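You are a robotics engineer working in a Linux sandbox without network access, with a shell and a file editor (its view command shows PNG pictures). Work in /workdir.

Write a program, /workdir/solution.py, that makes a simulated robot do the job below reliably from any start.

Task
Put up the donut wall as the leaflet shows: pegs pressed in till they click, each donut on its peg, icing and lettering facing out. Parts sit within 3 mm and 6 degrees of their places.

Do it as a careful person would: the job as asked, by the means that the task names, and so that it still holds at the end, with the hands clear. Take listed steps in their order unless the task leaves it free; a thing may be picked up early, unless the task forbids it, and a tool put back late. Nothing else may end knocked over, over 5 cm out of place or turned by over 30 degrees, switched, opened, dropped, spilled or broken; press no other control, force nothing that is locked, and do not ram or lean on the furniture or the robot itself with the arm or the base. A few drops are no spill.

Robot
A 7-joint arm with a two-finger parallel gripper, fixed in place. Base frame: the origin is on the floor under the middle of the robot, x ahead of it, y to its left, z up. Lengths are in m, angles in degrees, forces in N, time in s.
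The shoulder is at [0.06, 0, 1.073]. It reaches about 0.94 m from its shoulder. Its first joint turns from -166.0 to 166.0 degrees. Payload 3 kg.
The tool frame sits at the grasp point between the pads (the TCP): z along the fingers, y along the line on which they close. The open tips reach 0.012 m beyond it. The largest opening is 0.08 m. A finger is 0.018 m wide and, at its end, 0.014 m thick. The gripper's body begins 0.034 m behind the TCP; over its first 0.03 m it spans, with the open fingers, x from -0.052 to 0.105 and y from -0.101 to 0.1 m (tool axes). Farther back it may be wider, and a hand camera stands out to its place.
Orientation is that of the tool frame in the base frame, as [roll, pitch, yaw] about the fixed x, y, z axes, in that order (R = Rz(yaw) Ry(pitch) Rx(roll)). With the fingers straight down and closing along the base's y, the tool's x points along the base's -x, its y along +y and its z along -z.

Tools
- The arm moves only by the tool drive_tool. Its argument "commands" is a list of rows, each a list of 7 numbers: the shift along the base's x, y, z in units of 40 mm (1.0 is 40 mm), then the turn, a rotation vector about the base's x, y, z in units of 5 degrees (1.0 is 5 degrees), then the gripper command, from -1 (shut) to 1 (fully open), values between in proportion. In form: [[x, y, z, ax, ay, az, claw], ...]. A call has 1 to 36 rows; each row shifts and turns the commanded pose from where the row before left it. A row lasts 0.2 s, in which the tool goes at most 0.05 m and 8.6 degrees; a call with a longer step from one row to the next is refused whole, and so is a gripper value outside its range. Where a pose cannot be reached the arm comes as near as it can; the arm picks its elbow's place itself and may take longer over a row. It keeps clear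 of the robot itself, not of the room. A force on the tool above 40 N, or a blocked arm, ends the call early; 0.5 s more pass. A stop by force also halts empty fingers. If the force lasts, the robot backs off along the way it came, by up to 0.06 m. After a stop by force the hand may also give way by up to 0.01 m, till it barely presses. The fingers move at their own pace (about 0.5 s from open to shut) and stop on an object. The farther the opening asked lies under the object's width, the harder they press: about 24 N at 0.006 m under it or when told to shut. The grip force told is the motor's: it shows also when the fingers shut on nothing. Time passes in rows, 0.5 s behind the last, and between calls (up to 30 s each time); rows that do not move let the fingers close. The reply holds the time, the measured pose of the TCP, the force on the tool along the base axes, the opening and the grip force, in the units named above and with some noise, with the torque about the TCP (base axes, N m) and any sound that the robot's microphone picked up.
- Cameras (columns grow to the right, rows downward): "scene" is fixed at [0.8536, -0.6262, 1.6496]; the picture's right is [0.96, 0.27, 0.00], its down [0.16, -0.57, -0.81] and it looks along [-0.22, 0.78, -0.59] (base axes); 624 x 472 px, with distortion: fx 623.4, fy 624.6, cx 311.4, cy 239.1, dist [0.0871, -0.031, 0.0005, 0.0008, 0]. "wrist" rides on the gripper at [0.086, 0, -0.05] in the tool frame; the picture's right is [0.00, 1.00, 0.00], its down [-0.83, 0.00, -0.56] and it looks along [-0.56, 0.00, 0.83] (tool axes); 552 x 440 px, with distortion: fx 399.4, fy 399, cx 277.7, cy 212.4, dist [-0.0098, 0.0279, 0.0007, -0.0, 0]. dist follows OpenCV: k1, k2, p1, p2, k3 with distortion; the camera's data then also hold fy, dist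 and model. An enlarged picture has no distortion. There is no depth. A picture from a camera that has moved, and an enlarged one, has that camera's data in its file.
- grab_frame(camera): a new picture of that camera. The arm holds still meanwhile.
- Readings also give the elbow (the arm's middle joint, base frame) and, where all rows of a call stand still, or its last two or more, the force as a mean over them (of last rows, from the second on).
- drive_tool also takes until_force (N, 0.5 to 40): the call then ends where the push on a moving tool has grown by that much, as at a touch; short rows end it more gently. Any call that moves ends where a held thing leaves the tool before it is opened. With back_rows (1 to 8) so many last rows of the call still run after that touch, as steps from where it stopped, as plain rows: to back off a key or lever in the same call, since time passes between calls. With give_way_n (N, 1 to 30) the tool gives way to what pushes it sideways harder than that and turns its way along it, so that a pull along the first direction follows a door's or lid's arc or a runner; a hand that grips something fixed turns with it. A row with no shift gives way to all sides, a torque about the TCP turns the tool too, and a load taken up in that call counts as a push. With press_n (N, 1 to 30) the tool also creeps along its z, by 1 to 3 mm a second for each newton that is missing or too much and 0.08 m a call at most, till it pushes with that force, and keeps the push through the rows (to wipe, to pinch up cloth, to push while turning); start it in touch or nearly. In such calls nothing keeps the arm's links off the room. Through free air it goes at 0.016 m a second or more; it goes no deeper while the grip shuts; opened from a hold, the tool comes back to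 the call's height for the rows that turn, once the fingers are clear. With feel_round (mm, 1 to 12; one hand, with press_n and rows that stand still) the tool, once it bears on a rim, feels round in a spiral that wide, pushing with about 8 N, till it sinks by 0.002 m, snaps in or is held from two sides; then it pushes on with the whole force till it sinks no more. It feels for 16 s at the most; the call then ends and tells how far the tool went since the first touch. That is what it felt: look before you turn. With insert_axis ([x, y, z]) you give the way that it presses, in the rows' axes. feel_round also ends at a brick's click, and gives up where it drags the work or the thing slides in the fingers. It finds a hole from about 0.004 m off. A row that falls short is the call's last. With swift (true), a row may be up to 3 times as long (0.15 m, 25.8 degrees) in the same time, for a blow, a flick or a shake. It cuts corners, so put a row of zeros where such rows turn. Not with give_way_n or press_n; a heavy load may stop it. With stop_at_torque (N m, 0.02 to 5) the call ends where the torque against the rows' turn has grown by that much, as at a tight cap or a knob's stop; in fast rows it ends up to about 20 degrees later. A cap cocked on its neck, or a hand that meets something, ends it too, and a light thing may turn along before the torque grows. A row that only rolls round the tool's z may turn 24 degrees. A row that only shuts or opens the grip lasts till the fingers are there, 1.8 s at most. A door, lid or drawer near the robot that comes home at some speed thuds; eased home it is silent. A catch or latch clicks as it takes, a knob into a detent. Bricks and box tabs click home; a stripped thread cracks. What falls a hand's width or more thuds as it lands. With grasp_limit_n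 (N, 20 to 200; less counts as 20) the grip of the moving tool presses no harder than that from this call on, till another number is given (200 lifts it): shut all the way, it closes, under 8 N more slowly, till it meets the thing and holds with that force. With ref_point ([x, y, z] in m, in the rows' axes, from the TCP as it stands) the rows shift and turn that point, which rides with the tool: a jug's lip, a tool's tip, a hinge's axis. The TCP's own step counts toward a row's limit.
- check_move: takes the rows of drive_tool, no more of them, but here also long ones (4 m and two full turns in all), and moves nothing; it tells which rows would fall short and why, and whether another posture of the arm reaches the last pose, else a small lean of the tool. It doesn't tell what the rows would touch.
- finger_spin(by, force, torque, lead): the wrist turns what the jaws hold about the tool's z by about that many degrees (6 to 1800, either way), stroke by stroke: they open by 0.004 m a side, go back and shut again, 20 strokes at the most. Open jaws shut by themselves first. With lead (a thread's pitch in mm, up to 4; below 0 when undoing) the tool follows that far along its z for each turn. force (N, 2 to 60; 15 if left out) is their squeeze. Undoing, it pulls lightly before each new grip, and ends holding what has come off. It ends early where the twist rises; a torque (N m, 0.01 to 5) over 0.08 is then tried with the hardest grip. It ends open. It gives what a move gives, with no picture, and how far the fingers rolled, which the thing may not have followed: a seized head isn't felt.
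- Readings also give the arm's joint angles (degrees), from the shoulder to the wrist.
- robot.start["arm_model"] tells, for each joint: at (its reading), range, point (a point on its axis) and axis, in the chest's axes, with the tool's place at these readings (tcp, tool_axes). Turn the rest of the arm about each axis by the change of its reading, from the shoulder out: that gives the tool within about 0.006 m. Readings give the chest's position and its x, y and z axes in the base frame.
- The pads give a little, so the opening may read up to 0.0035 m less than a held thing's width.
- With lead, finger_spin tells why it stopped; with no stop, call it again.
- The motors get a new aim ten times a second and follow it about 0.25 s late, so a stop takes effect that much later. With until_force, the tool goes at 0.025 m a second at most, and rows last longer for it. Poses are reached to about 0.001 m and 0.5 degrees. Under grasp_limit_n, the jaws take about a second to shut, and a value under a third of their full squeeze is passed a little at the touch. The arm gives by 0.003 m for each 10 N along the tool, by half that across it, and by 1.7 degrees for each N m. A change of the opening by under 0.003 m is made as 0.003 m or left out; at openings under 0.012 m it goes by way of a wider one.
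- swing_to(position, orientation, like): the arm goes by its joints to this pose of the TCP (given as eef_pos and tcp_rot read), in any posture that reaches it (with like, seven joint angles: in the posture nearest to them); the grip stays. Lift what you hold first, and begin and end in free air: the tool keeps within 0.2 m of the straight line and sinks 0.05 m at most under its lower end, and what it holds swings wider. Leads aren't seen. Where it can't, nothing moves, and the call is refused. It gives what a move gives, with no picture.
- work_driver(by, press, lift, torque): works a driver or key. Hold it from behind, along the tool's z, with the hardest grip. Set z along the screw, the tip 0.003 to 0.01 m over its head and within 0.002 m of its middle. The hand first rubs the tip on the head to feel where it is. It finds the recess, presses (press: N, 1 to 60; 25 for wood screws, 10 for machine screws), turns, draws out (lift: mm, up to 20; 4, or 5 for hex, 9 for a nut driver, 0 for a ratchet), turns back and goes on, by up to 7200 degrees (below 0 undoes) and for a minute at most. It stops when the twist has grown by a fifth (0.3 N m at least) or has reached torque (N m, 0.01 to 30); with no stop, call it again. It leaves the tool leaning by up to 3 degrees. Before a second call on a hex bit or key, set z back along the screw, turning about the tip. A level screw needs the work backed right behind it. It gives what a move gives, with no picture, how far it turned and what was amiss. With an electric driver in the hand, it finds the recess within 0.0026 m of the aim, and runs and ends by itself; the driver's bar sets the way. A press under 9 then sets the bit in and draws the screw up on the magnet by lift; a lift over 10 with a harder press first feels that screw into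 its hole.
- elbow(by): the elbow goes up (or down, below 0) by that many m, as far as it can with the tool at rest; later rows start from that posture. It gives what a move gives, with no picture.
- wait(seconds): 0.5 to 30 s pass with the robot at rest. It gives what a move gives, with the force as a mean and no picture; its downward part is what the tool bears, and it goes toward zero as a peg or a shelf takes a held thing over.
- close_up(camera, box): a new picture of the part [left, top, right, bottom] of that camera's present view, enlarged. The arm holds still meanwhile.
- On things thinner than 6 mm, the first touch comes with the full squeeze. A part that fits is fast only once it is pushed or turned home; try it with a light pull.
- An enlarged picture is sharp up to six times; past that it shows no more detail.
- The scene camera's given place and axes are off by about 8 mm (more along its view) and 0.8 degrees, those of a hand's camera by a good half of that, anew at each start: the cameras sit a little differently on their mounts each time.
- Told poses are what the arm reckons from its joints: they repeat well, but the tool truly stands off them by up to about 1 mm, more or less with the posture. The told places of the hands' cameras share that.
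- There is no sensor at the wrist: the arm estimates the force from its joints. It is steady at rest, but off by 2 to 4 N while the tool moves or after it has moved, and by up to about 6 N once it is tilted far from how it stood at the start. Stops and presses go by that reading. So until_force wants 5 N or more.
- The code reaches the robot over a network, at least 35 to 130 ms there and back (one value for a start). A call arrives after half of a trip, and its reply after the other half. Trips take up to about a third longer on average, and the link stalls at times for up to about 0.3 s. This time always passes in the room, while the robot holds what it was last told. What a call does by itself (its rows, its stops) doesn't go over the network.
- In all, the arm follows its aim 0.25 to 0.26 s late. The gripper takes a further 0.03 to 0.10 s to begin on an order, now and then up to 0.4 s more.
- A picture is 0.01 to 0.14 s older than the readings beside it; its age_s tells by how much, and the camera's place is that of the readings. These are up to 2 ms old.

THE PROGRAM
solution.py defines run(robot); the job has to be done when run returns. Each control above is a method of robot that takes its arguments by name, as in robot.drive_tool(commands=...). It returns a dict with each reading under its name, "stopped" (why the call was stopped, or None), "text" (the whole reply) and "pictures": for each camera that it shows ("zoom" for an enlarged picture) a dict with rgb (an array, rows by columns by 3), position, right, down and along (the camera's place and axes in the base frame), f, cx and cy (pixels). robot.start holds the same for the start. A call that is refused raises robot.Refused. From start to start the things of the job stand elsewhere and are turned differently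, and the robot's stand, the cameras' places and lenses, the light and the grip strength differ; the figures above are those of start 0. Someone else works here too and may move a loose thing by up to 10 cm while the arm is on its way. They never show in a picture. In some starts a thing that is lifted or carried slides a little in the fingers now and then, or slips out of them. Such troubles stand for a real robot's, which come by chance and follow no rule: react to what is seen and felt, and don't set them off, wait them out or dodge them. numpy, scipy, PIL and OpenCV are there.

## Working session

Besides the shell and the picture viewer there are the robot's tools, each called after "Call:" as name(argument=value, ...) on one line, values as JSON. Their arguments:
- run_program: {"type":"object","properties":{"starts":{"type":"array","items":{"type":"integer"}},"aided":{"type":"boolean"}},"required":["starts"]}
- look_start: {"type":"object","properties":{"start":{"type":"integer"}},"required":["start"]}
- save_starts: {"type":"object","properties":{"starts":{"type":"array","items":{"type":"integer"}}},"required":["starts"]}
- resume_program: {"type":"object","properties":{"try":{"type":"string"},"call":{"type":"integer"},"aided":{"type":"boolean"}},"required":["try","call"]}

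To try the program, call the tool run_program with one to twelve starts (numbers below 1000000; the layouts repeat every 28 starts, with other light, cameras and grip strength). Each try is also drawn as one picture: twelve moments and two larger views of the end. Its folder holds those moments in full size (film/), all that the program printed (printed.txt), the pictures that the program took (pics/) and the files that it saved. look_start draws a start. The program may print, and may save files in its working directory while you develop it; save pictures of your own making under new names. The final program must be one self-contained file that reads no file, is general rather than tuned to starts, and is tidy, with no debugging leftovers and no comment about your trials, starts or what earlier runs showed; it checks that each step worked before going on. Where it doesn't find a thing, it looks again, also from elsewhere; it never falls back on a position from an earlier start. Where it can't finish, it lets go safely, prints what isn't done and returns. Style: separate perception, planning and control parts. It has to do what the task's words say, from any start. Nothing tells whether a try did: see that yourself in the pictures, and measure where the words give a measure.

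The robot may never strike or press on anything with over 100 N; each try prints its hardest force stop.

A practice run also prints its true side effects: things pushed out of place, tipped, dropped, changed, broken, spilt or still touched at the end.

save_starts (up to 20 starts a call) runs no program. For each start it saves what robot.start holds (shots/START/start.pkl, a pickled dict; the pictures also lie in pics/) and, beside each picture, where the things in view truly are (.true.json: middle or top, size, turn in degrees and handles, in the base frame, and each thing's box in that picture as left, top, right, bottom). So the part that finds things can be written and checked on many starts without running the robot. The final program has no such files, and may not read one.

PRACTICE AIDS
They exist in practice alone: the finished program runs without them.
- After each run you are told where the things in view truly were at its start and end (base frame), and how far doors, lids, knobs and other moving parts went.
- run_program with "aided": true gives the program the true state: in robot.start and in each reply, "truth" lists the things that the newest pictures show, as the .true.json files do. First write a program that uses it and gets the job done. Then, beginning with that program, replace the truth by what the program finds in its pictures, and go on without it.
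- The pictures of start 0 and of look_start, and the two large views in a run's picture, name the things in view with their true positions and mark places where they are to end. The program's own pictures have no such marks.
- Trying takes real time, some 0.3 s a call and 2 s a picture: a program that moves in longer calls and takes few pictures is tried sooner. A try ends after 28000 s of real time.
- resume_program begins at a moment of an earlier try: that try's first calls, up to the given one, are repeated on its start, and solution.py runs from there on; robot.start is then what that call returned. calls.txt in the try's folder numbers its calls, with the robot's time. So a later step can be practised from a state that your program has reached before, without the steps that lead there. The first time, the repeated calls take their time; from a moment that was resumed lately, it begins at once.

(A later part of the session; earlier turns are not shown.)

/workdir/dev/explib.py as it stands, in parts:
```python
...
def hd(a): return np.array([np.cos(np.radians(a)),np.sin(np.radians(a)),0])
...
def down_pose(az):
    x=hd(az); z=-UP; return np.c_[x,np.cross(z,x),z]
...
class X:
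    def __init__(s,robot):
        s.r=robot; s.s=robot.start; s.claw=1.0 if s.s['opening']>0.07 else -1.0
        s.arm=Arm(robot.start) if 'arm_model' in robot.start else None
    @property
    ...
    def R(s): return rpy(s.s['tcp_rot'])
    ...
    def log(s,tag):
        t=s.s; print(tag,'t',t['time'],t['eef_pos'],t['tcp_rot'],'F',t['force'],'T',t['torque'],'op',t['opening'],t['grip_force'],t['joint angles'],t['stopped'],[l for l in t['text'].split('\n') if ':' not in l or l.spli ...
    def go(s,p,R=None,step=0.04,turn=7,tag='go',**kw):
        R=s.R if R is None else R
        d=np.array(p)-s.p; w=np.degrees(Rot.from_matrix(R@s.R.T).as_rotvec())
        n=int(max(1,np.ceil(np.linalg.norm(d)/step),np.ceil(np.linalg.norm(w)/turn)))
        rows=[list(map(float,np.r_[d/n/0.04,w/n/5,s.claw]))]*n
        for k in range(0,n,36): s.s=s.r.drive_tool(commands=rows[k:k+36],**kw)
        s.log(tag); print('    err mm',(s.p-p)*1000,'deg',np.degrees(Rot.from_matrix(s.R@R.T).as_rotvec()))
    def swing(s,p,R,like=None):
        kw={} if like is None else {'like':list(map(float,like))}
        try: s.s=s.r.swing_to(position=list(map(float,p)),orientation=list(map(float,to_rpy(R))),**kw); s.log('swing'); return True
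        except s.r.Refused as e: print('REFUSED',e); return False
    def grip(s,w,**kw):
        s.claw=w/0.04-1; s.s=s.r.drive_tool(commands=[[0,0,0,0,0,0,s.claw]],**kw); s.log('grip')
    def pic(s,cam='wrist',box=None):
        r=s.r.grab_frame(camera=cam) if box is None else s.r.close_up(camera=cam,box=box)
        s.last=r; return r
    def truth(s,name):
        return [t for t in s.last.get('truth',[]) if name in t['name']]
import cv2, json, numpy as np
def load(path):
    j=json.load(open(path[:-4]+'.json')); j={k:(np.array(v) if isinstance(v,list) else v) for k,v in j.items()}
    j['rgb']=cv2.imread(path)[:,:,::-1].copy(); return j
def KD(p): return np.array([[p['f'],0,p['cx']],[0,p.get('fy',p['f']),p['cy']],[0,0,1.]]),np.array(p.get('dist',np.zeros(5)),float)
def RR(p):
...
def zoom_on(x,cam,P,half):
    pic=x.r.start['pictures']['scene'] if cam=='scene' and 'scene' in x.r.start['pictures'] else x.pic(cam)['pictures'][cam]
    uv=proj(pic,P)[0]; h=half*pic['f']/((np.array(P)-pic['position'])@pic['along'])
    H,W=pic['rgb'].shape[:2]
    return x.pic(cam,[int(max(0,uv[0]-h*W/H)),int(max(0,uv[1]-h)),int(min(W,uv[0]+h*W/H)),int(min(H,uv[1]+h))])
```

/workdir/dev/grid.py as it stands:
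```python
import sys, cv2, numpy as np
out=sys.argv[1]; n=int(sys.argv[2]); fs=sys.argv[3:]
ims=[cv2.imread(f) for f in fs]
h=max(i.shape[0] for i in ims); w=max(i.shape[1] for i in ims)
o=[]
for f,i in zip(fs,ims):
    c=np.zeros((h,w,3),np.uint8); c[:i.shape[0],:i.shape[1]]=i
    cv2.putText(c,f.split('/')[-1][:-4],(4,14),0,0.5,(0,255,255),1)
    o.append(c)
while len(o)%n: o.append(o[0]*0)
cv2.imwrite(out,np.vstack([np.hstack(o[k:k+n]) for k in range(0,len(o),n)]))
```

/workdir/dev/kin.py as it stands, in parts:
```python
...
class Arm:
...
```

```bash
cd /workdir; sed -e 's/"joints allow[^"]*"//' runs/006_start16/printed.txt | cut -c1-230 | head -75; python3 dev/grid.py dev/g.png 3 $(ls runs/006_start16/pics/*.png | tail -n +3 )
```

```text
go t 0.8 [0.4753, 0.0054, 1.0169] [179.9, -0.1, -180.0] F [0.1, 0.1, 0.8] T [-0.08, 0.16, 0.13] op 0.0799 0.2 [1.4, -18.9, -0.7, 147.4, -0.2, 51.5, 0.9] None [] []
    err mm [ 0.185 -0.83   0.65 ] deg [ 0.1     0.1    -0.0001]
go t 2.7 [0.4752, 0.0067, 1.0158] [-145.1, 0.0, -178.7] F [-0.9, -0.3, 1.2] T [0.2, -0.15, 0.0] op 0.0799 0.0 [-3.7, -14.6, 16.9, 144.6, -34.6, 61.7, 31.2] None [] []
    err mm [ 0.085  0.47  -0.45 ] deg [-0.0294  0.0001 -0.0701]
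go t 3.5 [0.4752, 0.0064, 1.0158] [-145.2, 0.0, -178.7] F [-0.4, -0.1, 1.2] T [0.07, -0.07, -0.04] op 0.0799 0.1 [-3.7, -14.6, 16.8, 144.7, -34.5, 61.7, 31.1] None [] []
    err mm [ 0.085  0.17  -0.45 ] deg [ 0.0706  0.0025 -0.0701]
go t 4.4 [0.4751, 0.0062, 1.0172] [-145.1, 0.0, -178.7] F [0.4, -0.5, -0.1] T [0.01, 0.0, -0.05] op 0.0799 0.1 [-3.7, -14.7, 16.8, 144.6, -34.5, 61.8, 31.0] None [] []
    err mm [-0.015 -0.03   0.95 ] deg [-0.0294  0.0001 -0.0701]
zero rows
z t 5.4 [0.475, 0.0062, 1.017] [-145.1, 0.0, -178.7] F [0.5, -0.5, -0.2] T [0.01, 0.01, -0.05] op 0.0799 0.0 [-3.7, -14.7, 16.8, 144.6, -34.5, 61.8, 31.0] None ['mean force: [0.45, -0.55, -0.09]', ] []
step.3 t 6.2 [0.475, 0.0062, 1.0171] [-145.1, 0.0, -178.7] F [0.4, -0.5, -0.1] T [0.02, 0.01, -0.04] op 0.0799 0.0 [-3.7, -14.7, 16.8, 144.6, -34.5, 61.8, 31.0] None [] []
step.3 t 7.1 [0.475, 0.0062, 1.0171] [-145.1, 0.0, -178.7] F [0.3, -0.5, 0.0] T [0.02, 0.03, -0.02] op 0.0799 0.1 [-3.7, -14.7, 16.8, 144.6, -34.5, 61.8, 31.0] None [] []
step.3 t 7.9 [0.4761, 0.0066, 1.0168] [-145.1, 0.0, -178.7] F [0.4, -0.8, 0.6] T [0.12, -0.02, -0.04] op 0.0799 0.0 [-3.7, -14.5, 16.8, 144.4, -34.5, 61.8, 31.0] None [] []
step.3 t 8.7 [0.476, 0.0066, 1.0169] [-145.1, 0.0, -178.7] F [0.2, -0.8, 0.6] T [0.13, -0.01, -0.04] op 0.0799 0.1 [-3.7, -14.5, 16.8, 144.4, -34.5, 61.8, 31.0] None [] []
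turn.1 t 9.6 [0.4759, 0.0066, 1.0169] [-145.2, 0.0, -178.2] F [-0.1, -0.5, 0.7] T [0.12, -0.03, -0.02] op 0.0799 0.0 [-3.7, -14.7, 16.7, 144.6, -34.7, 61.5, 30.6] None [] []
turn.1 t 10.4 [0.476, 0.0066, 1.0169] [-145.1, 0.0, -178.2] F [0.0, -0.4, 0.7] T [0.12, -0.03, -0.01] op 0.0799 0.0 [-3.7, -14.7, 16.7, 144.6, -34.7, 61.5, 30.6] None [] []
turn.1 t 11.2 [0.476, 0.0065, 1.0169] [-145.1, 0.0, -178.2] F [0.0, -0.3, 0.7] T [0.1, -0.05, 0.0] op 0.0799 0.2 [-3.7, -14.7, 16.7, 144.6, -34.7, 61.5, 30.7] None [] []
turn.1 t 12.1 [0.476, 0.0065, 1.0169] [-145.1, 0.0, -178.2] F [0.0, -0.3, 0.8] T [0.12, -0.03, 0.0] op 0.0799 0.1 [-3.7, -14.7, 16.7, 144.6, -34.7, 61.5, 30.6] None [] []
go t 12.9 [0.4751, 0.0064, 1.0158] [-145.1, 0.0, -178.2] F [-0.2, -1.1, 1.5] T [0.22, 0.04, 0.02] op 0.0799 0.1 [-3.7, -14.8, 16.7, 144.9, -34.7, 61.3, 30.8] None [] []
    err mm [-0.015  0.17  -0.45 ] deg [-0.0294  0.      0.4299]
go t 13.7 [0.4752, 0.0064, 1.0158] [-145.1, 0.0, -178.7] F [-1.4, -0.6, 0.6] T [0.08, -0.13, 0.04] op 0.0799 0.0 [-3.7, -14.6, 16.8, 144.7, -34.5, 61.7, 31.1] None [] []
    err mm [ 0.085  0.17  -0.45 ] deg [-0.0294  0.0001 -0.0701]
go t 17.2 [0.4756, 0.0057, 1.0154] [179.9, 35.0, 91.0] F [0.0, -0.8, 0.0] T [0.05, -0.02, 0.08] op 0.0799 0.0 [-15.5, -15.9, 28.2, 144.9, -31.6, 60.0, 119.0] None [] []
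    err mm [ 0.485 -0.53  -0.85 ] deg [-0.1276 -0.0838 -0.3128]
go t 18.1 [0.4746, 0.0059, 1.0167] [-180.0, 35.0, 91.3] F [-1.2, -1.1, -0.2] T [0.11, -0.19, 0.07] op 0.0799 0.1 [-15.3, -16.2, 28.1, 145.1, -31.4, 60.1, 118.6] None [] []
    err mm [-0.515 -0.33   0.45 ] deg [-0.1293 -0.0022 -0.0701]
go t 21.0 [0.381, 0.1554, 0.874] [179.8, -0.1, 150.1] F [0.4, 0.2, 0.6] T [-0.04, 0.06, 0.06] op 0.0799 0.1 [13.8, -8.5, 13.2, 164.2, 5.3, 24.1, 52.0] None [] []
    err mm [0.  0.4 0. ] deg [ 0.2232 -0.0132  0.0998]
go t 22.4 [0.3805, 0.1547, 0.764] [179.9, -0.2, 149.9] F [-0.6, 0.0, -0.9] T [-0.1, -0.01, 0.12] op 0.0799 0.0 [18.7, 17.0, 3.0, 160.5, -15.6, 2.5, 67.3] None [] []
    err mm [-0.5 -0.3  0. ] deg [ 0.1867  0.123  -0.1002]
go t 23.2 [0.3809, 0.1549, 0.7532] [-179.7, 0.1, 149.9] F [-0.6, 0.5, 1.0] T [-0.06, 0.04, 0.13] op 0.0799 0.0 [21.8, 19.5, 0.1, 159.6, -16.3, 1.0, 68.3] None [] []
    err mm [-0.1 -0.1 -0.8] deg [-0.3098  0.0637 -0.1003]
go t 24.0 [0.381, 0.1557, 0.7547] [179.8, -0.1, 150.4] F [-0.2, -0.8, -0.3] T [0.15, 0.04, 0.06] op 0.0799 0.1 [20.4, 19.3, 1.3, 159.8, -16.3, 0.9, 67.5] None [] []
    err mm [0.  0.7 0.7] deg [ 0.2233 -0.0126  0.3998]
grip t 25.2 [0.3809, 0.1557, 0.7546] [179.8, -0.1, 150.4] F [-0.2, -0.7, -0.4] T [0.11, 0.04, 0.07] op 0.062 0.1 [20.4, 19.3, 1.4, 159.8, -16.3, 0.9, 67.5] None ['mean force: [-0.25, -0.69, -0.38]', ] []
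w t 26.3 [0.3809, 0.1557, 0.7546] [179.8, -0.1, 150.4] F [-0.2, -0.7, -0.4] T [0.13, 0.06, 0.07] op 0.062 0.0 [20.4, 19.3, 1.4, 159.8, -16.3, 0.9, 67.5] None ['mean force: [-0.25, -0.68, -0.38]'] []
grip t 27.1 [0.3809, 0.1557, 0.7546] [179.8, -0.1, 150.4] F [-0.3, -0.7, -0.4] T [0.12, 0.05, 0.07] op 0.057 0.0 [20.4, 19.3, 1.4, 159.8, -16.3, 0.9, 67.5] None ['mean force: [-0.25, -0.68, -0.37]', ] []
w t 28.2 [0.3809, 0.1557, 0.7546] [179.8, -0.1, 150.4] F [-0.3, -0.7, -0.3] T [0.14, 0.05, 0.08] op 0.057 0.0 [20.4, 19.3, 1.4, 159.8, -16.3, 0.9, 67.5] None ['mean force: [-0.24, -0.68, -0.37]'] []
grip t 29.6 [0.3809, 0.1557, 0.7546] [179.8, -0.1, 150.4] F [-0.2, -0.7, -0.4] T [0.14, 0.05, 0.06] op 0.054 0.1 [20.4, 19.3, 1.4, 159.8, -16.3, 0.9, 67.5] None ['mean force: [-0.23, -0.69, -0.35]', ] []
w t 30.7 [0.3809, 0.1557, 0.7546] [179.8, -0.1, 150.4] F [-0.2, -0.7, -0.4] T [0.15, 0.04, 0.06] op 0.054 0.0 [20.4, 19.3, 1.4, 159.8, -16.3, 0.9, 67.5] None ['mean force: [-0.24, -0.68, -0.37]'] []
grip t 31.5 [0.3809, 0.1557, 0.7546] [179.8, -0.1, 150.4] F [-0.3, -0.8, -0.4] T [0.15, 0.03, 0.04] op 0.05 0.0 [20.4, 19.3, 1.4, 159.8, -16.3, 0.9, 67.5] None ['mean force: [-0.23, -0.69, -0.38]', ] []
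w t 32.6 [0.3809, 0.1557, 0.7546] [179.8, -0.1, 150.4] F [-0.2, -0.6, -0.4] T [0.13, 0.04, 0.05] op 0.05 0.1 [20.4, 19.3, 1.4, 159.8, -16.3, 0.9, 67.5] None ['mean force: [-0.22, -0.68, -0.38]'] []
[{'name': 'white ring donut', 'centre': [0.365, 0.212, 0.75], 'size': [0.054, 0.054, 0.021], 'yaw': -11.0, 'tilt': 0, 'foot_top_z': [0.74, 0.761]}, {'name': 'white ring donut', 'centre': [0.752, 0.061, 0.755], 'size': [0.054, 0.05
go t 33.8 [0.3812, 0.1548, 0.804] [179.8, -0.1, 149.9] F [0.0, 0.8, 1.1] T [-0.05, -0.01, 0.1] op 0.05 0.0 [10.7, 7.7, 12.6, 162.8, -8.7, 9.7, 61.8] None [] []
    err mm [ 0.2 -0.2  0. ] deg [ 0.2232 -0.0136 -0.1002]
[{'name': 'white ring donut', 'centre': [0.365, 0.212, 0.75], 'size': [0.054, 0.054, 0.021], 'yaw': -11.0, 'tilt': 0, 'foot_top_z': [0.74, 0.761]}, {'name': 'white ring donut', 'centre': [0.752, 0.061, 0.755], 'size': [0.054, 0.05
go t 34.9 [0.3812, 0.1548, 0.7539] [-179.7, 0.1, 149.9] F [0.2, 0.5, 1.0] T [-0.03, 0.01, 0.04] op 0.05 0.0 [20.6, 19.4, 0.6, 159.5, -19.5, 1.4, 70.7] None [] []
    err mm [ 0.2 -0.2 -0.6] deg [-0.3098  0.0637 -0.1003]
grip t 35.9 [0.3811, 0.1548, 0.7541] [-179.7, 0.1, 149.9] F [0.3, 0.5, 1.1] T [-0.02, 0.02, 0.02] op 0.07 0.0 [20.6, 19.3, 0.5, 159.5, -19.4, 1.3, 70.6] None ['mean force: [0.25, 0.53, 1.09]', ] []
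go t 37.4 [0.3811, 0.1554, 0.9043] [179.9, 0.3, 150.1] F [0.3, 0.4, 0.2] T [0.02, 0.0, 0.01] op 0.07 0.1 [9.8, -15.0, 18.1, 163.7, 8.7, 30.7, 49.7] None [] []
    err mm [0.1 0.4 0.3] deg [-0.0631 -0.3099  0.1003]
go t 40.4 [0.2698, 0.4483, 0.8896] [-179.9, -0.2, -131.1] F [-1.2, -0.1, 1.0] T [0.01, 0.02, 0.14] op 0.07 0.2 [30.7, 10.3, 33.4, 138.1, -10.3, 33.9, 23.4] None [] []
    err mm [-0.2  0.3 -0.4] deg [-0.2165  0.0559 -0.0998]
grip t 41.4 [0.2699, 0.4481, 0.8897] [180.0, -0.1, -131.2] F [-1.0, -0.3, 1.5] T [0.1, 0.05, 0.13] op 0.03 0.1 [30.6, 10.3, 33.5, 138.2, -10.1, 33.8, 23.3] None ['mean force: [-1.06, -0.24, 1.37]', ] []
go t 42.6 [0.2694, 0.4478, 0.7905] [179.8, -0.2, -130.8] F [-0.6, 0.0, 1.4] T [0.02, -0.06, 0.03] op 0.03 0.0 [37.9, 25.6, 23.3, 136.1, -26.2, 22.3, 34.4] None [] []
    err mm [-0.6 -0.2  0.5] deg [-0.0202  0.2821  0.1997]
go t 43.5 [0.2704, 0.4482, 0.7905] [179.9, -0.2, -130.9] F [-0.6, -0.8, 0.1] T [0.03, -0.09, 0.08] op 0.03 0.1 [38.0, 25.7, 23.1, 136.0, -26.2, 22.4, 34.4] None [] []
    err mm [0.4 0.2 0.5] deg [-0.0855  0.2066  0.0998]
grip t 44.6 [0.2703, 0.4481, 0.7904] [-179.7, 0.2, -130.9] F [-0.2, 0.9, 1.1] T [-0.16, -0.08, 0.08] op 0.0109 43.3 [38.6, 25.6, 22.6, 136.1, -26.9, 22.2, 35.2] None ['mean force: [-0.29, 0.32, 0.71]', ] []
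go t 46.6 [0.2697, 0.4485, 0.8198] [179.9, -0.1, -130.9] F [0.4, 0.1, -0.2] T [0.11, 0.1, -0.07] op 0.0109 43.0 [35.3, 21.2, 26.8, 137.2, -22.0, 25.4, 31.5] None [] []
    err mm [-0.3  0.5 -0.2] deg [-0.01    0.1411  0.0999]
[{'name': 'peg board', 'centre': [0.206, 0.624, 0.856], 'size': [0.26, 0.216, 0.012], 'yaw': 43.0, 'tilt': 90, 'foot_top_z': [0.748, 0.964]}, {'name': 'donut peg', 'centre': [0.269, 0.449, 0.802], 'size': [0.012, 0.012, 0.051], 'y
go t 47.8 [0.2703, 0.4473, 0.8895] [179.9, -0.2, -131.5] F [0.3, 0.0, 0.6] T [-0.04, 0.11, -0.02] op 0.0109 42.6 [29.9, 10.3, 34.1, 138.3, -10.0, 33.7, 23.4] None [] []
    err mm [ 0.3 -0.7 -0.5] deg [-0.0844  0.2071 -0.5002]
go t 51.4 [0.4756, 0.0065, 1.0161] [-145.0, 0.0, -178.4] F [-0.1, -0.8, -1.1] T [0.07, -0.01, -0.06] op 0.0108 43.6 [-1.5, -14.4, 14.7, 144.6, -35.3, 61.9, 31.5] None [] []
    err mm [ 0.485  0.27  -0.15 ] deg [-0.1293 -0.0025  0.2299]
go t 54.7 [0.4758, 0.0068, 1.0152] [-179.9, 34.9, 91.5] F [-0.6, -1.2, 0.3] T [0.09, -0.12, 0.0] op 0.0108 42.6 [-15.3, -15.8, 28.0, 144.9, -31.6, 60.0, 118.7] None [] []
    err mm [ 0.685  0.57  -1.05 ] deg [-0.0314  0.0821  0.0727]
```

View /workdir/dev/g.png

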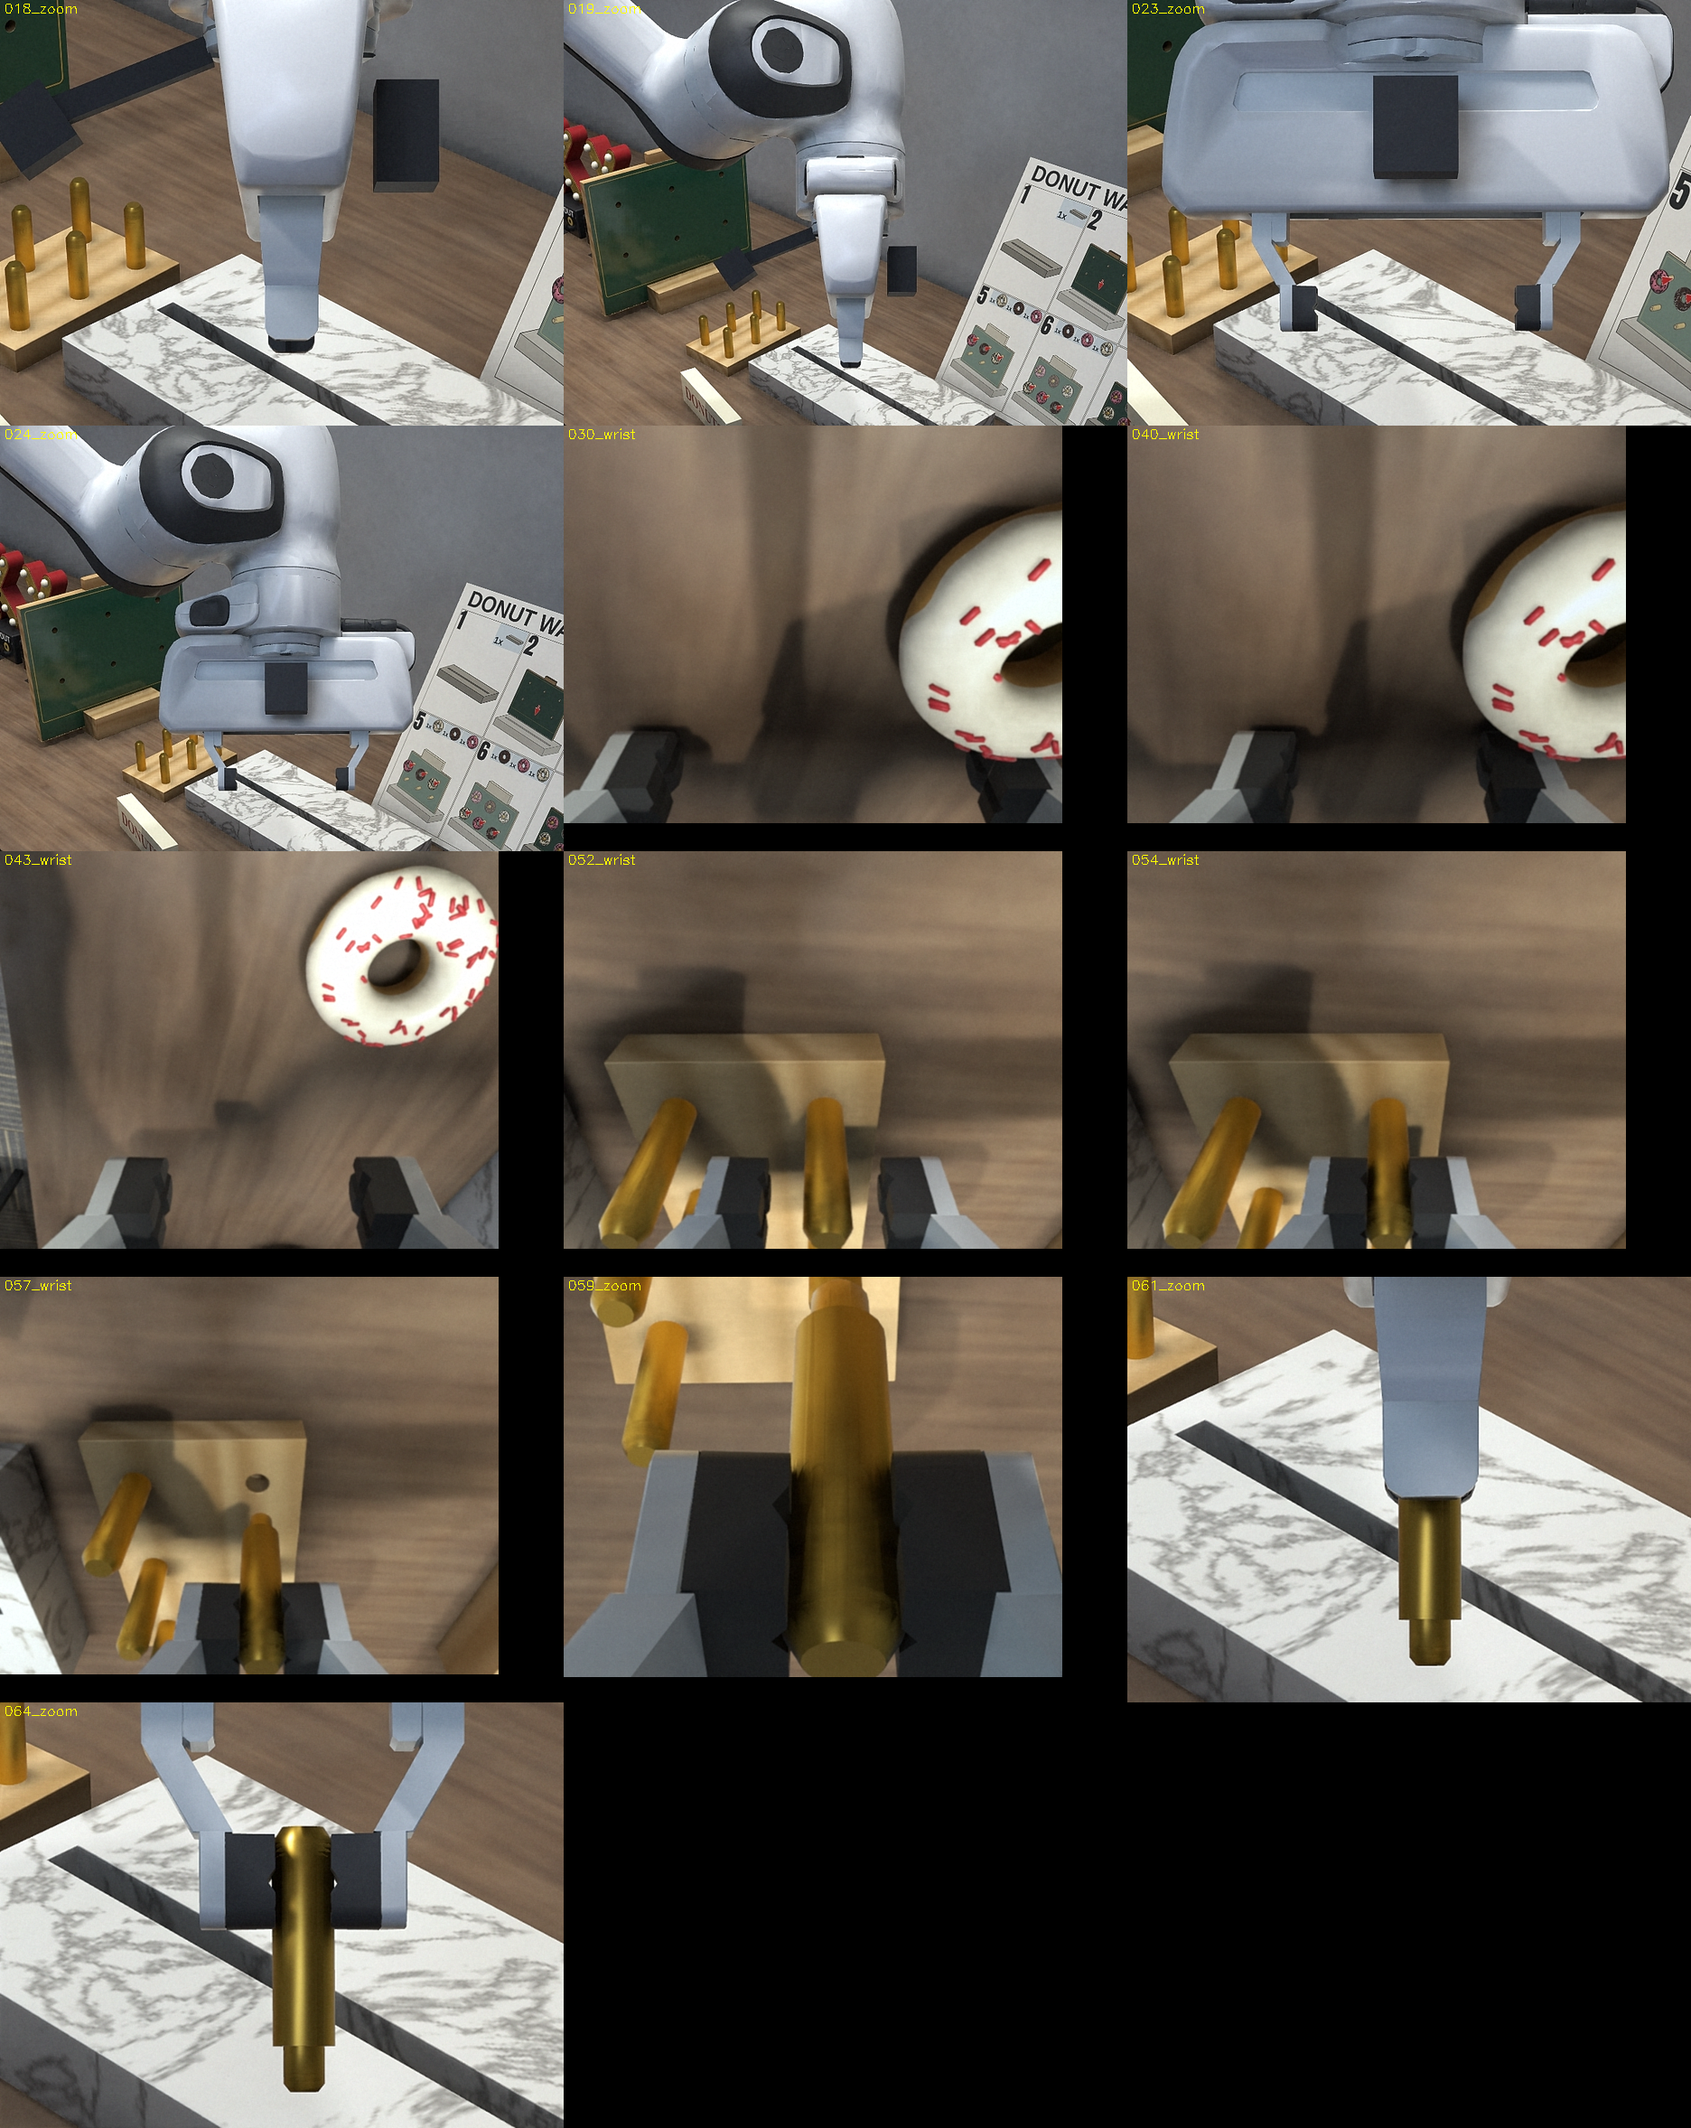

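```bash
cd /workdir; python3 - <<'E'
s=open('dev/explib.py').read()
s=s.replace("""        s.arm=Arm(""","""        s.cp,s.cR=s.p,s.R
        s.arm=Arm(""")
s=s.replace("""        R=s.R if R is None else R
        d=np.array(p)-s.p; w=np.degrees(Rot.from_matrix(R@s.R.T).as_rotvec())""","""        R=s.cR if R is None else R
        d=np.array(p)-s.cp; w=np.degrees(Rot.from_matrix(R@s.cR.T).as_rotvec())""")
s=s.replace("""        s.log(tag); print(""","""        s.cp,s.cR=(s.p,s.R) if s.s['stopped'] else (np.array(p,float),R)
        s.log(tag); print(""")
s=s.replace("s.log('swing'); return True","s.log('swing'); s.cp,s.cR=np.array(p,float),R; return True")
s=s.replace("if ':' not in l or l.split(':')[0] not in (","if ':' not in l or l.split(':')[0] not in (\"joints allow a turn about the tool's z of\",'mean force',")
s=s.replace("return [t for t in s.last.get('truth',[]) if name in t['name']]","return [t for t in s.last.get('truth',[]) if name in t['name']]\n    def tr(s,name,near=None):\n        L=s.truth(name)\n        if near is not None: L.sort(key=lambda t:np.linalg.norm(np.array(t['centre'])-near))\n        if L: print('   TRUTH',L[0]['name'],L[0]['centre'],L[0]['yaw'],L[0]['tilt'],L[0]['size'],L[0]['foot_top_z'])\n        return L[0] if L else None")
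open('dev/explib.py','w').write(s)
E
cat > dev/e3.py <<'E'
def run(robot):
    x=X(robot); T={t['name']:t for t in robot.start['truth']}
    d=np.array([0.381,0.155,0.754]); Rd=down_pose(150)
    for k in range(2):
        x.go(d+[0,0,0.07],Rd); x.pic(); d[:2]=x.tr('white',d)['centre'][:2]
    x.go(d,Rd); x.pic(); x.tr('white',d)
    for w in (0.060,0.055,0.052,0.049):
        x.grip(w); x.s=robot.wait(seconds=0.5); x.log('w'); 
    x.pic(); x.tr('white',d)
    x.go(d+[0,0,0.05],Rd); x.pic(); x.tr('white',d)
    x.go(d+[0,0,0.0005],Rd); x.grip(0.07); x.go(d+[0,0,0.25],Rd)
    b=np.array([0.206,0.624,0.938]); Rb=down_pose(223)
    x.go(b+[0,0,0.1],Rb); x.pic(); t=x.tr('peg board'); b[:2]=t['centre'][:2]; Rb=down_pose(t['yaw']+180)
    x.grip(0.04); x.go(b,Rb); x.pic(); x.tr('peg board'); x.grip(0); x.pic(); x.tr('peg board')
    x.go(b+[0,0,0.04],Rb,step=0.008); x.go(b+[0,0,0.12],Rb); x.pic(); x.tr('peg board')
    f=hd(45); l=hd(135); s=0.575*f-0.115*l-0.004*f; Rs=down_pose(135)
    x.go(s+[0,0,1.06],Rs,step=0.025,turn=5); x.go(s+[0,0,0.968],Rs); x.pic(); x.tr('peg board')
    zoom_on(x,'scene',s-0.12*l+[0,0,0.775],0.03)
    x.go(s+[0,0,0.93],Rs,step=0.003,until_force=10); x.pic(); x.tr('peg board')
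    zoom_on(x,'scene',s-0.12*l+[0,0,0.775],0.03)
E
cat dev/kin.py dev/explib.py dev/e3.py > solution.py
```

```text
(no output)
```

Call:
run_program(starts=[16], aided=true)

```text
start 16: the program ran to its end; ended at 37 s after 37 calls; force stops 0; side effects: dw board is still touched; picture: runs/007_start16/film.png
truly, at the start (base frame, m): peg board middle [0.206, 0.624, 0.856], turned 43.0 degrees; donut sign middle [0.301, 0.288, 0.761], turned -57.0 degrees; pink ring donut middle [0.701, 0.143, 0.756], turned -38.0 degrees; brown ring donut middle [0.534, 0.085, 0.757], turned 17.0 degrees; white ring donut middle [0.381, 0.155, 0.75], turned 29.0 degrees; white ring donut middle [0.752, 0.061, 0.755], turned 15.0 degrees; pink ring donut middle [0.609, -0.114, 0.755], turned 158.0 degrees; brown ring donut middle [0.453, 0.012, 0.755], turned -71.0 degrees; donut peg middle [0.27, 0.448, 0.773], turned -41.0 degrees; donut peg middle [0.301, 0.485, 0.773], turned -41.0 degrees; donut peg middle [0.333, 0.521, 0.773], turned -41.0 degrees; donut peg middle [0.306, 0.417, 0.773], turned -41.0 degrees; donut peg middle [0.338, 0.453, 0.773], turned -41.0 degrees; donut peg middle [0.369, 0.49, 0.773], turned -41.0 degrees; slate platter middle [0.605, 0.042, 0.743], turned -39.0 degrees; marble foot middle [0.488, 0.325, 0.756], turned -45.0 degrees
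truly, at the end (base frame, m): peg board middle [0.485, 0.322, 0.877], turned -45.0 degrees; donut sign middle [0.301, 0.288, 0.761], turned -57.0 degrees; pink ring donut middle [0.701, 0.143, 0.756], turned -38.0 degrees; brown ring donut middle [0.534, 0.085, 0.757], turned 17.0 degrees; white ring donut middle [0.382, 0.156, 0.75], turned 29.0 degrees; white ring donut middle [0.752, 0.061, 0.755], turned 15.0 degrees; pink ring donut middle [0.609, -0.114, 0.755], turned 158.0 degrees; brown ring donut middle [0.453, 0.012, 0.755], turned -71.0 degrees; donut peg middle [0.27, 0.448, 0.773], turned -41.0 degrees; donut peg middle [0.301, 0.485, 0.773], turned -41.0 degrees; donut peg middle [0.333, 0.521, 0.773], turned -41.0 degrees; donut peg middle [0.306, 0.417, 0.773], turned -41.0 degrees; donut peg middle [0.338, 0.453, 0.773], turned -41.0 degrees; donut peg middle [0.369, 0.49, 0.773], turned -41.0 degrees; marble foot middle [0.488, 0.325, 0.756], turned -45.0 degrees; peg holder middle [0.319, 0.469, 0.748], turned -41.0 degrees
TH peg board [0.206, 0.624, 0.856] 43.0 90 [0.26, 0.216, 0.012] [0.748, 0.964]
grip t 23.0 [0.2061, 0.6249, 1.0374] [-179.8, 0.0, -136.8] F [0.3, 0.6, 0.1] T [0.03, 0.09, 0.16] op 0.0403 0.2 [36.6, 24.6, 46.7, 99.0, -19.6, 65.1, 46.0] None [] []
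go t 24.3 [0.2048, 0.6249, 0.9372] [179.9, 0.2, -137.0] F [-0.8, -0.3, -0.2] T [0.13, -0.04, 0.06] op 0.0403 0.1 [38.4, 32.1, 43.5, 104.5, -26.9, 54.0, 50.7] None [] []
    err mm [-1.2  0.9 -0.8] deg [ 0.2095 -0.0781  0.0002]
   TRUTH peg board [0.206, 0.624, 0.856] 43.0 90 [0.26, 0.216, 0.012] [0.748, 0.964]
grip t 25.5 [0.205, 0.6246, 0.9375] [180.0, 0.2, -137.0] F [-0.5, -0.6, -0.4] T [0.11, -0.03, 0.0] op 0.012 43.5 [38.4, 32.0, 43.5, 104.5, -26.9, 54.0, 50.7] None [] []
   TRUTH peg board [0.205, 0.625, 0.856] 43.0 90 [0.26, 0.216, 0.012] [0.748, 0.964]
go t 27.4 [0.2057, 0.6246, 0.9781] [179.9, 0.2, -137.0] F [-0.7, 0.5, -3.0] T [0.01, 0.05, -0.04] op 0.012 43.1 [37.1, 28.6, 45.4, 103.1, -23.7, 58.1, 48.7] None [] []
    err mm [-0.3  0.6  0.1] deg [ 0.2095 -0.0781  0.0002]
go t 28.5 [0.2057, 0.6243, 1.0577] [180.0, 0.1, -137.0] F [-0.3, -0.1, -3.8] T [0.08, 0.12, 0.04] op 0.012 43.3 [35.8, 23.4, 47.8, 97.7, -18.6, 67.1, 45.5] None [] []
    err mm [-0.3  0.3 -0.3] deg [ 0.0682 -0.0731  0.    ]
   TRUTH peg board [0.205, 0.625, 0.976] 43.0 90 [0.26, 0.216, 0.012] [0.868, 1.085]
go t 32.8 [0.4843, 0.3226, 1.0592] [179.9, -0.1, 135.2] F [-1.0, 0.0, -3.0] T [0.03, 0.06, 0.09] op 0.012 42.9 [8.5, -2.1, 28.5, 122.6, 1.3, 59.2, 81.1] None [] []
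    err mm [-0.7753  0.1593 -0.8   ] deg [0.1414 0.0002 0.1999]
go t 34.0 [0.4846, 0.3225, 0.9676] [179.8, -0.1, 135.2] F [-0.5, 0.3, -2.1] T [0.06, 0.01, -0.01] op 0.012 43.3 [9.2, 5.8, 28.2, 128.6, -3.7, 46.1, 84.6] None [] []
    err mm [-0.4753  0.0593 -0.4   ] deg [ 0.2123 -0.0703  0.1998]
   TRUTH peg board [0.485, 0.323, 0.886] -45.0 90 [0.26, 0.216, 0.012] [0.777, 0.994]
go t 36.2 [0.4855, 0.3219, 0.9589] [179.9, -0.2, 135.1] F [1.3, -1.3, 0.3] T [0.13, 0.1, 0.14] op 0.012 43.2 [9.3, 6.8, 27.9, 128.9, -4.2, 45.1, 84.9] stopped in row 6: the force on the tool changed by as much as was asked; the commanded pose now lies on the row's line, as far along as the tool got ["stopped in row 6: the force on the tool changed by as much as was asked; the commanded pose now lies on the row's line, as far along as the tool got"] []
    err mm [ 0.4247 -0.5407 28.9   ] deg [0.2121 0.0709 0.0998]
   TRUTH peg board [0.485, 0.322, 0.877] -45.0 90 [0.26, 0.216, 0.012] [0.768, 0.987]
```

```bash
cd /workdir; cut -c1-200 runs/007_start16/printed.txt | head -28; python3 dev/grid.py dev/g.png 4 $(ls runs/007_start16/pics/*.png | tail -n +3 )
```

```text
go t 2.1 [0.3801, 0.1555, 0.8243] [179.8, 0.1, 150.1] F [0.0, 0.1, 0.3] T [0.11, -0.04, 0.19] op 0.0799 0.1 [6.2, 2.9, 18.7, 163.8, -3.9, 13.3, 58.5] None [] []
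    err mm [-0.9  0.5  0.3] deg [ 0.1234 -0.1865  0.1002]
   TRUTH white ring donut [0.381, 0.155, 0.75] 29.0 0 [0.054, 0.054, 0.021] [0.74, 0.761]
go t 3.1 [0.3803, 0.1554, 0.8243] [179.7, 0.1, 150.2] F [-0.1, 0.1, 0.3] T [0.12, -0.03, 0.19] op 0.0799 0.0 [6.2, 2.9, 18.7, 163.8, -3.7, 13.3, 58.3] None [] []
    err mm [-0.7  0.4  0.3] deg [ 0.2102 -0.2362  0.2003]
   TRUTH white ring donut [0.381, 0.155, 0.75] 29.0 0 [0.054, 0.054, 0.021] [0.74, 0.761]
go t 4.2 [0.3814, 0.1552, 0.7543] [179.9, 0.0, 150.0] F [0.3, -0.2, -0.5] T [0.06, 0.08, 0.19] op 0.0799 0.0 [18.3, 19.5, 1.6, 159.2, -24.1, 1.3, 73.9] None [] []
    err mm [0.4 0.2 0.3] deg [ 0.0866 -0.05   -0.    ]
   TRUTH white ring donut [0.381, 0.155, 0.75] 29.0 0 [0.054, 0.054, 0.021] [0.74, 0.761]
grip t 5.4 [0.381, 0.1554, 0.7539] [179.9, 0.1, 150.1] F [-0.2, -0.2, -0.3] T [0.05, 0.01, 0.21] op 0.0601 0.1 [18.5, 19.6, 1.4, 159.2, -24.1, 1.2, 74.0] None [] []
w t 6.5 [0.381, 0.1554, 0.7539] [179.9, 0.1, 150.1] F [-0.3, -0.1, -0.3] T [0.03, -0.01, 0.2] op 0.0601 0.1 [18.5, 19.6, 1.4, 159.2, -24.1, 1.2, 74.0] None [] []
grip t 7.4 [0.381, 0.1554, 0.7539] [179.9, 0.1, 150.1] F [-0.3, -0.1, -0.3] T [0.05, 0.0, 0.19] op 0.055 0.0 [18.5, 19.6, 1.4, 159.2, -24.1, 1.2, 74.0] None [] []
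w t 8.5 [0.381, 0.1554, 0.7539] [179.9, 0.1, 150.1] F [-0.2, -0.2, -0.3] T [0.03, 0.01, 0.21] op 0.055 0.1 [18.5, 19.6, 1.4, 159.2, -24.1, 1.2, 74.0] None [] []
grip t 9.8 [0.381, 0.1553, 0.754] [179.9, 0.1, 150.0] F [-0.1, -0.2, -0.3] T [0.04, 0.02, 0.21] op 0.0508 2.5 [18.5, 19.6, 1.4, 159.2, -24.1, 1.2, 74.0] None [] []
w t 10.9 [0.381, 0.1554, 0.754] [179.9, 0.1, 150.0] F [-0.1, -0.3, 0.2] T [0.02, 0.01, 0.21] op 0.0507 2.8 [18.5, 19.6, 1.4, 159.2, -24.1, 1.2, 74.0] None [] []
grip t 11.9 [0.381, 0.1554, 0.7541] [179.9, 0.1, 150.1] F [-0.2, -0.1, 0.3] T [0.01, 0.03, 0.19] op 0.0483 2.4 [18.5, 19.6, 1.5, 159.2, -24.1, 1.2, 74.0] stopped in row 1: the held thing left the tool
w t 13.0 [0.381, 0.1554, 0.7541] [179.9, 0.1, 150.0] F [-0.1, -0.1, 0.1] T [0.03, 0.02, 0.2] op 0.0486 3.8 [18.5, 19.6, 1.5, 159.2, -24.1, 1.2, 74.0] None [] []
   TRUTH white ring donut [0.381, 0.155, 0.751] 29.0 0 [0.054, 0.054, 0.021] [0.74, 0.761]
go t 14.3 [0.3809, 0.1554, 0.8043] [179.9, 0.1, 150.0] F [0.9, 0.2, 0.2] T [-0.04, 0.04, 0.03] op 0.0483 1.9 [5.6, 7.8, 16.8, 162.7, -13.2, 9.9, 65.2] None [] []
    err mm [-0.1  0.4  0.3] deg [ 0.0366 -0.1366  0.0001]
   TRUTH white ring donut [0.381, 0.155, 0.801] 29.0 0 [0.054, 0.054, 0.021] [0.79, 0.811]
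go t 15.4 [0.3814, 0.1557, 0.7541] [180.0, 0.0, 150.0] F [-0.2, 0.5, 1.9] T [0.14, 0.08, 0.12] op 0.0483 2.5 [17.7, 19.6, 1.9, 159.0, -25.9, 1.5, 75.3] None [] []
    err mm [ 0.4  0.7 -0.4] deg [ 0. -0.  0.]
grip t 16.5 [0.3812, 0.1557, 0.7543] [-180.0, 0.0, 150.1] F [-0.2, 0.5, 2.0] T [0.15, 0.07, 0.11] op 0.0703 0.1 [17.7, 19.6, 1.9, 159.0, -25.8, 1.5, 75.3] None [] []
go t 18.5 [0.3807, 0.1555, 1.0038] [179.9, 0.1, 150.0] F [-0.6, 0.6, -0.4] T [-0.05, -0.04, 0.15] op 0.0703 0.0 [5.0, -31.1, 21.6, 158.0, 13.9, 52.0, 45.0] None [] []
    err mm [-0.3  0.5 -0.2] deg [ 0.0366 -0.1366  0.0001]
go t 21.9 [0.2054, 0.6246, 1.0376] [-179.7, 0.0, -136.7] F [0.2, 0.5, 1.2] T [0.09, 0.07, 0.07] op 0.0703 0.1 [36.6, 24.5, 46.7, 99.1, -19.6, 65.1, 46.0] None [] []
    err mm [-0.6  0.6 -0.4] deg [-0.2189 -0.2052  0.3   ]
```

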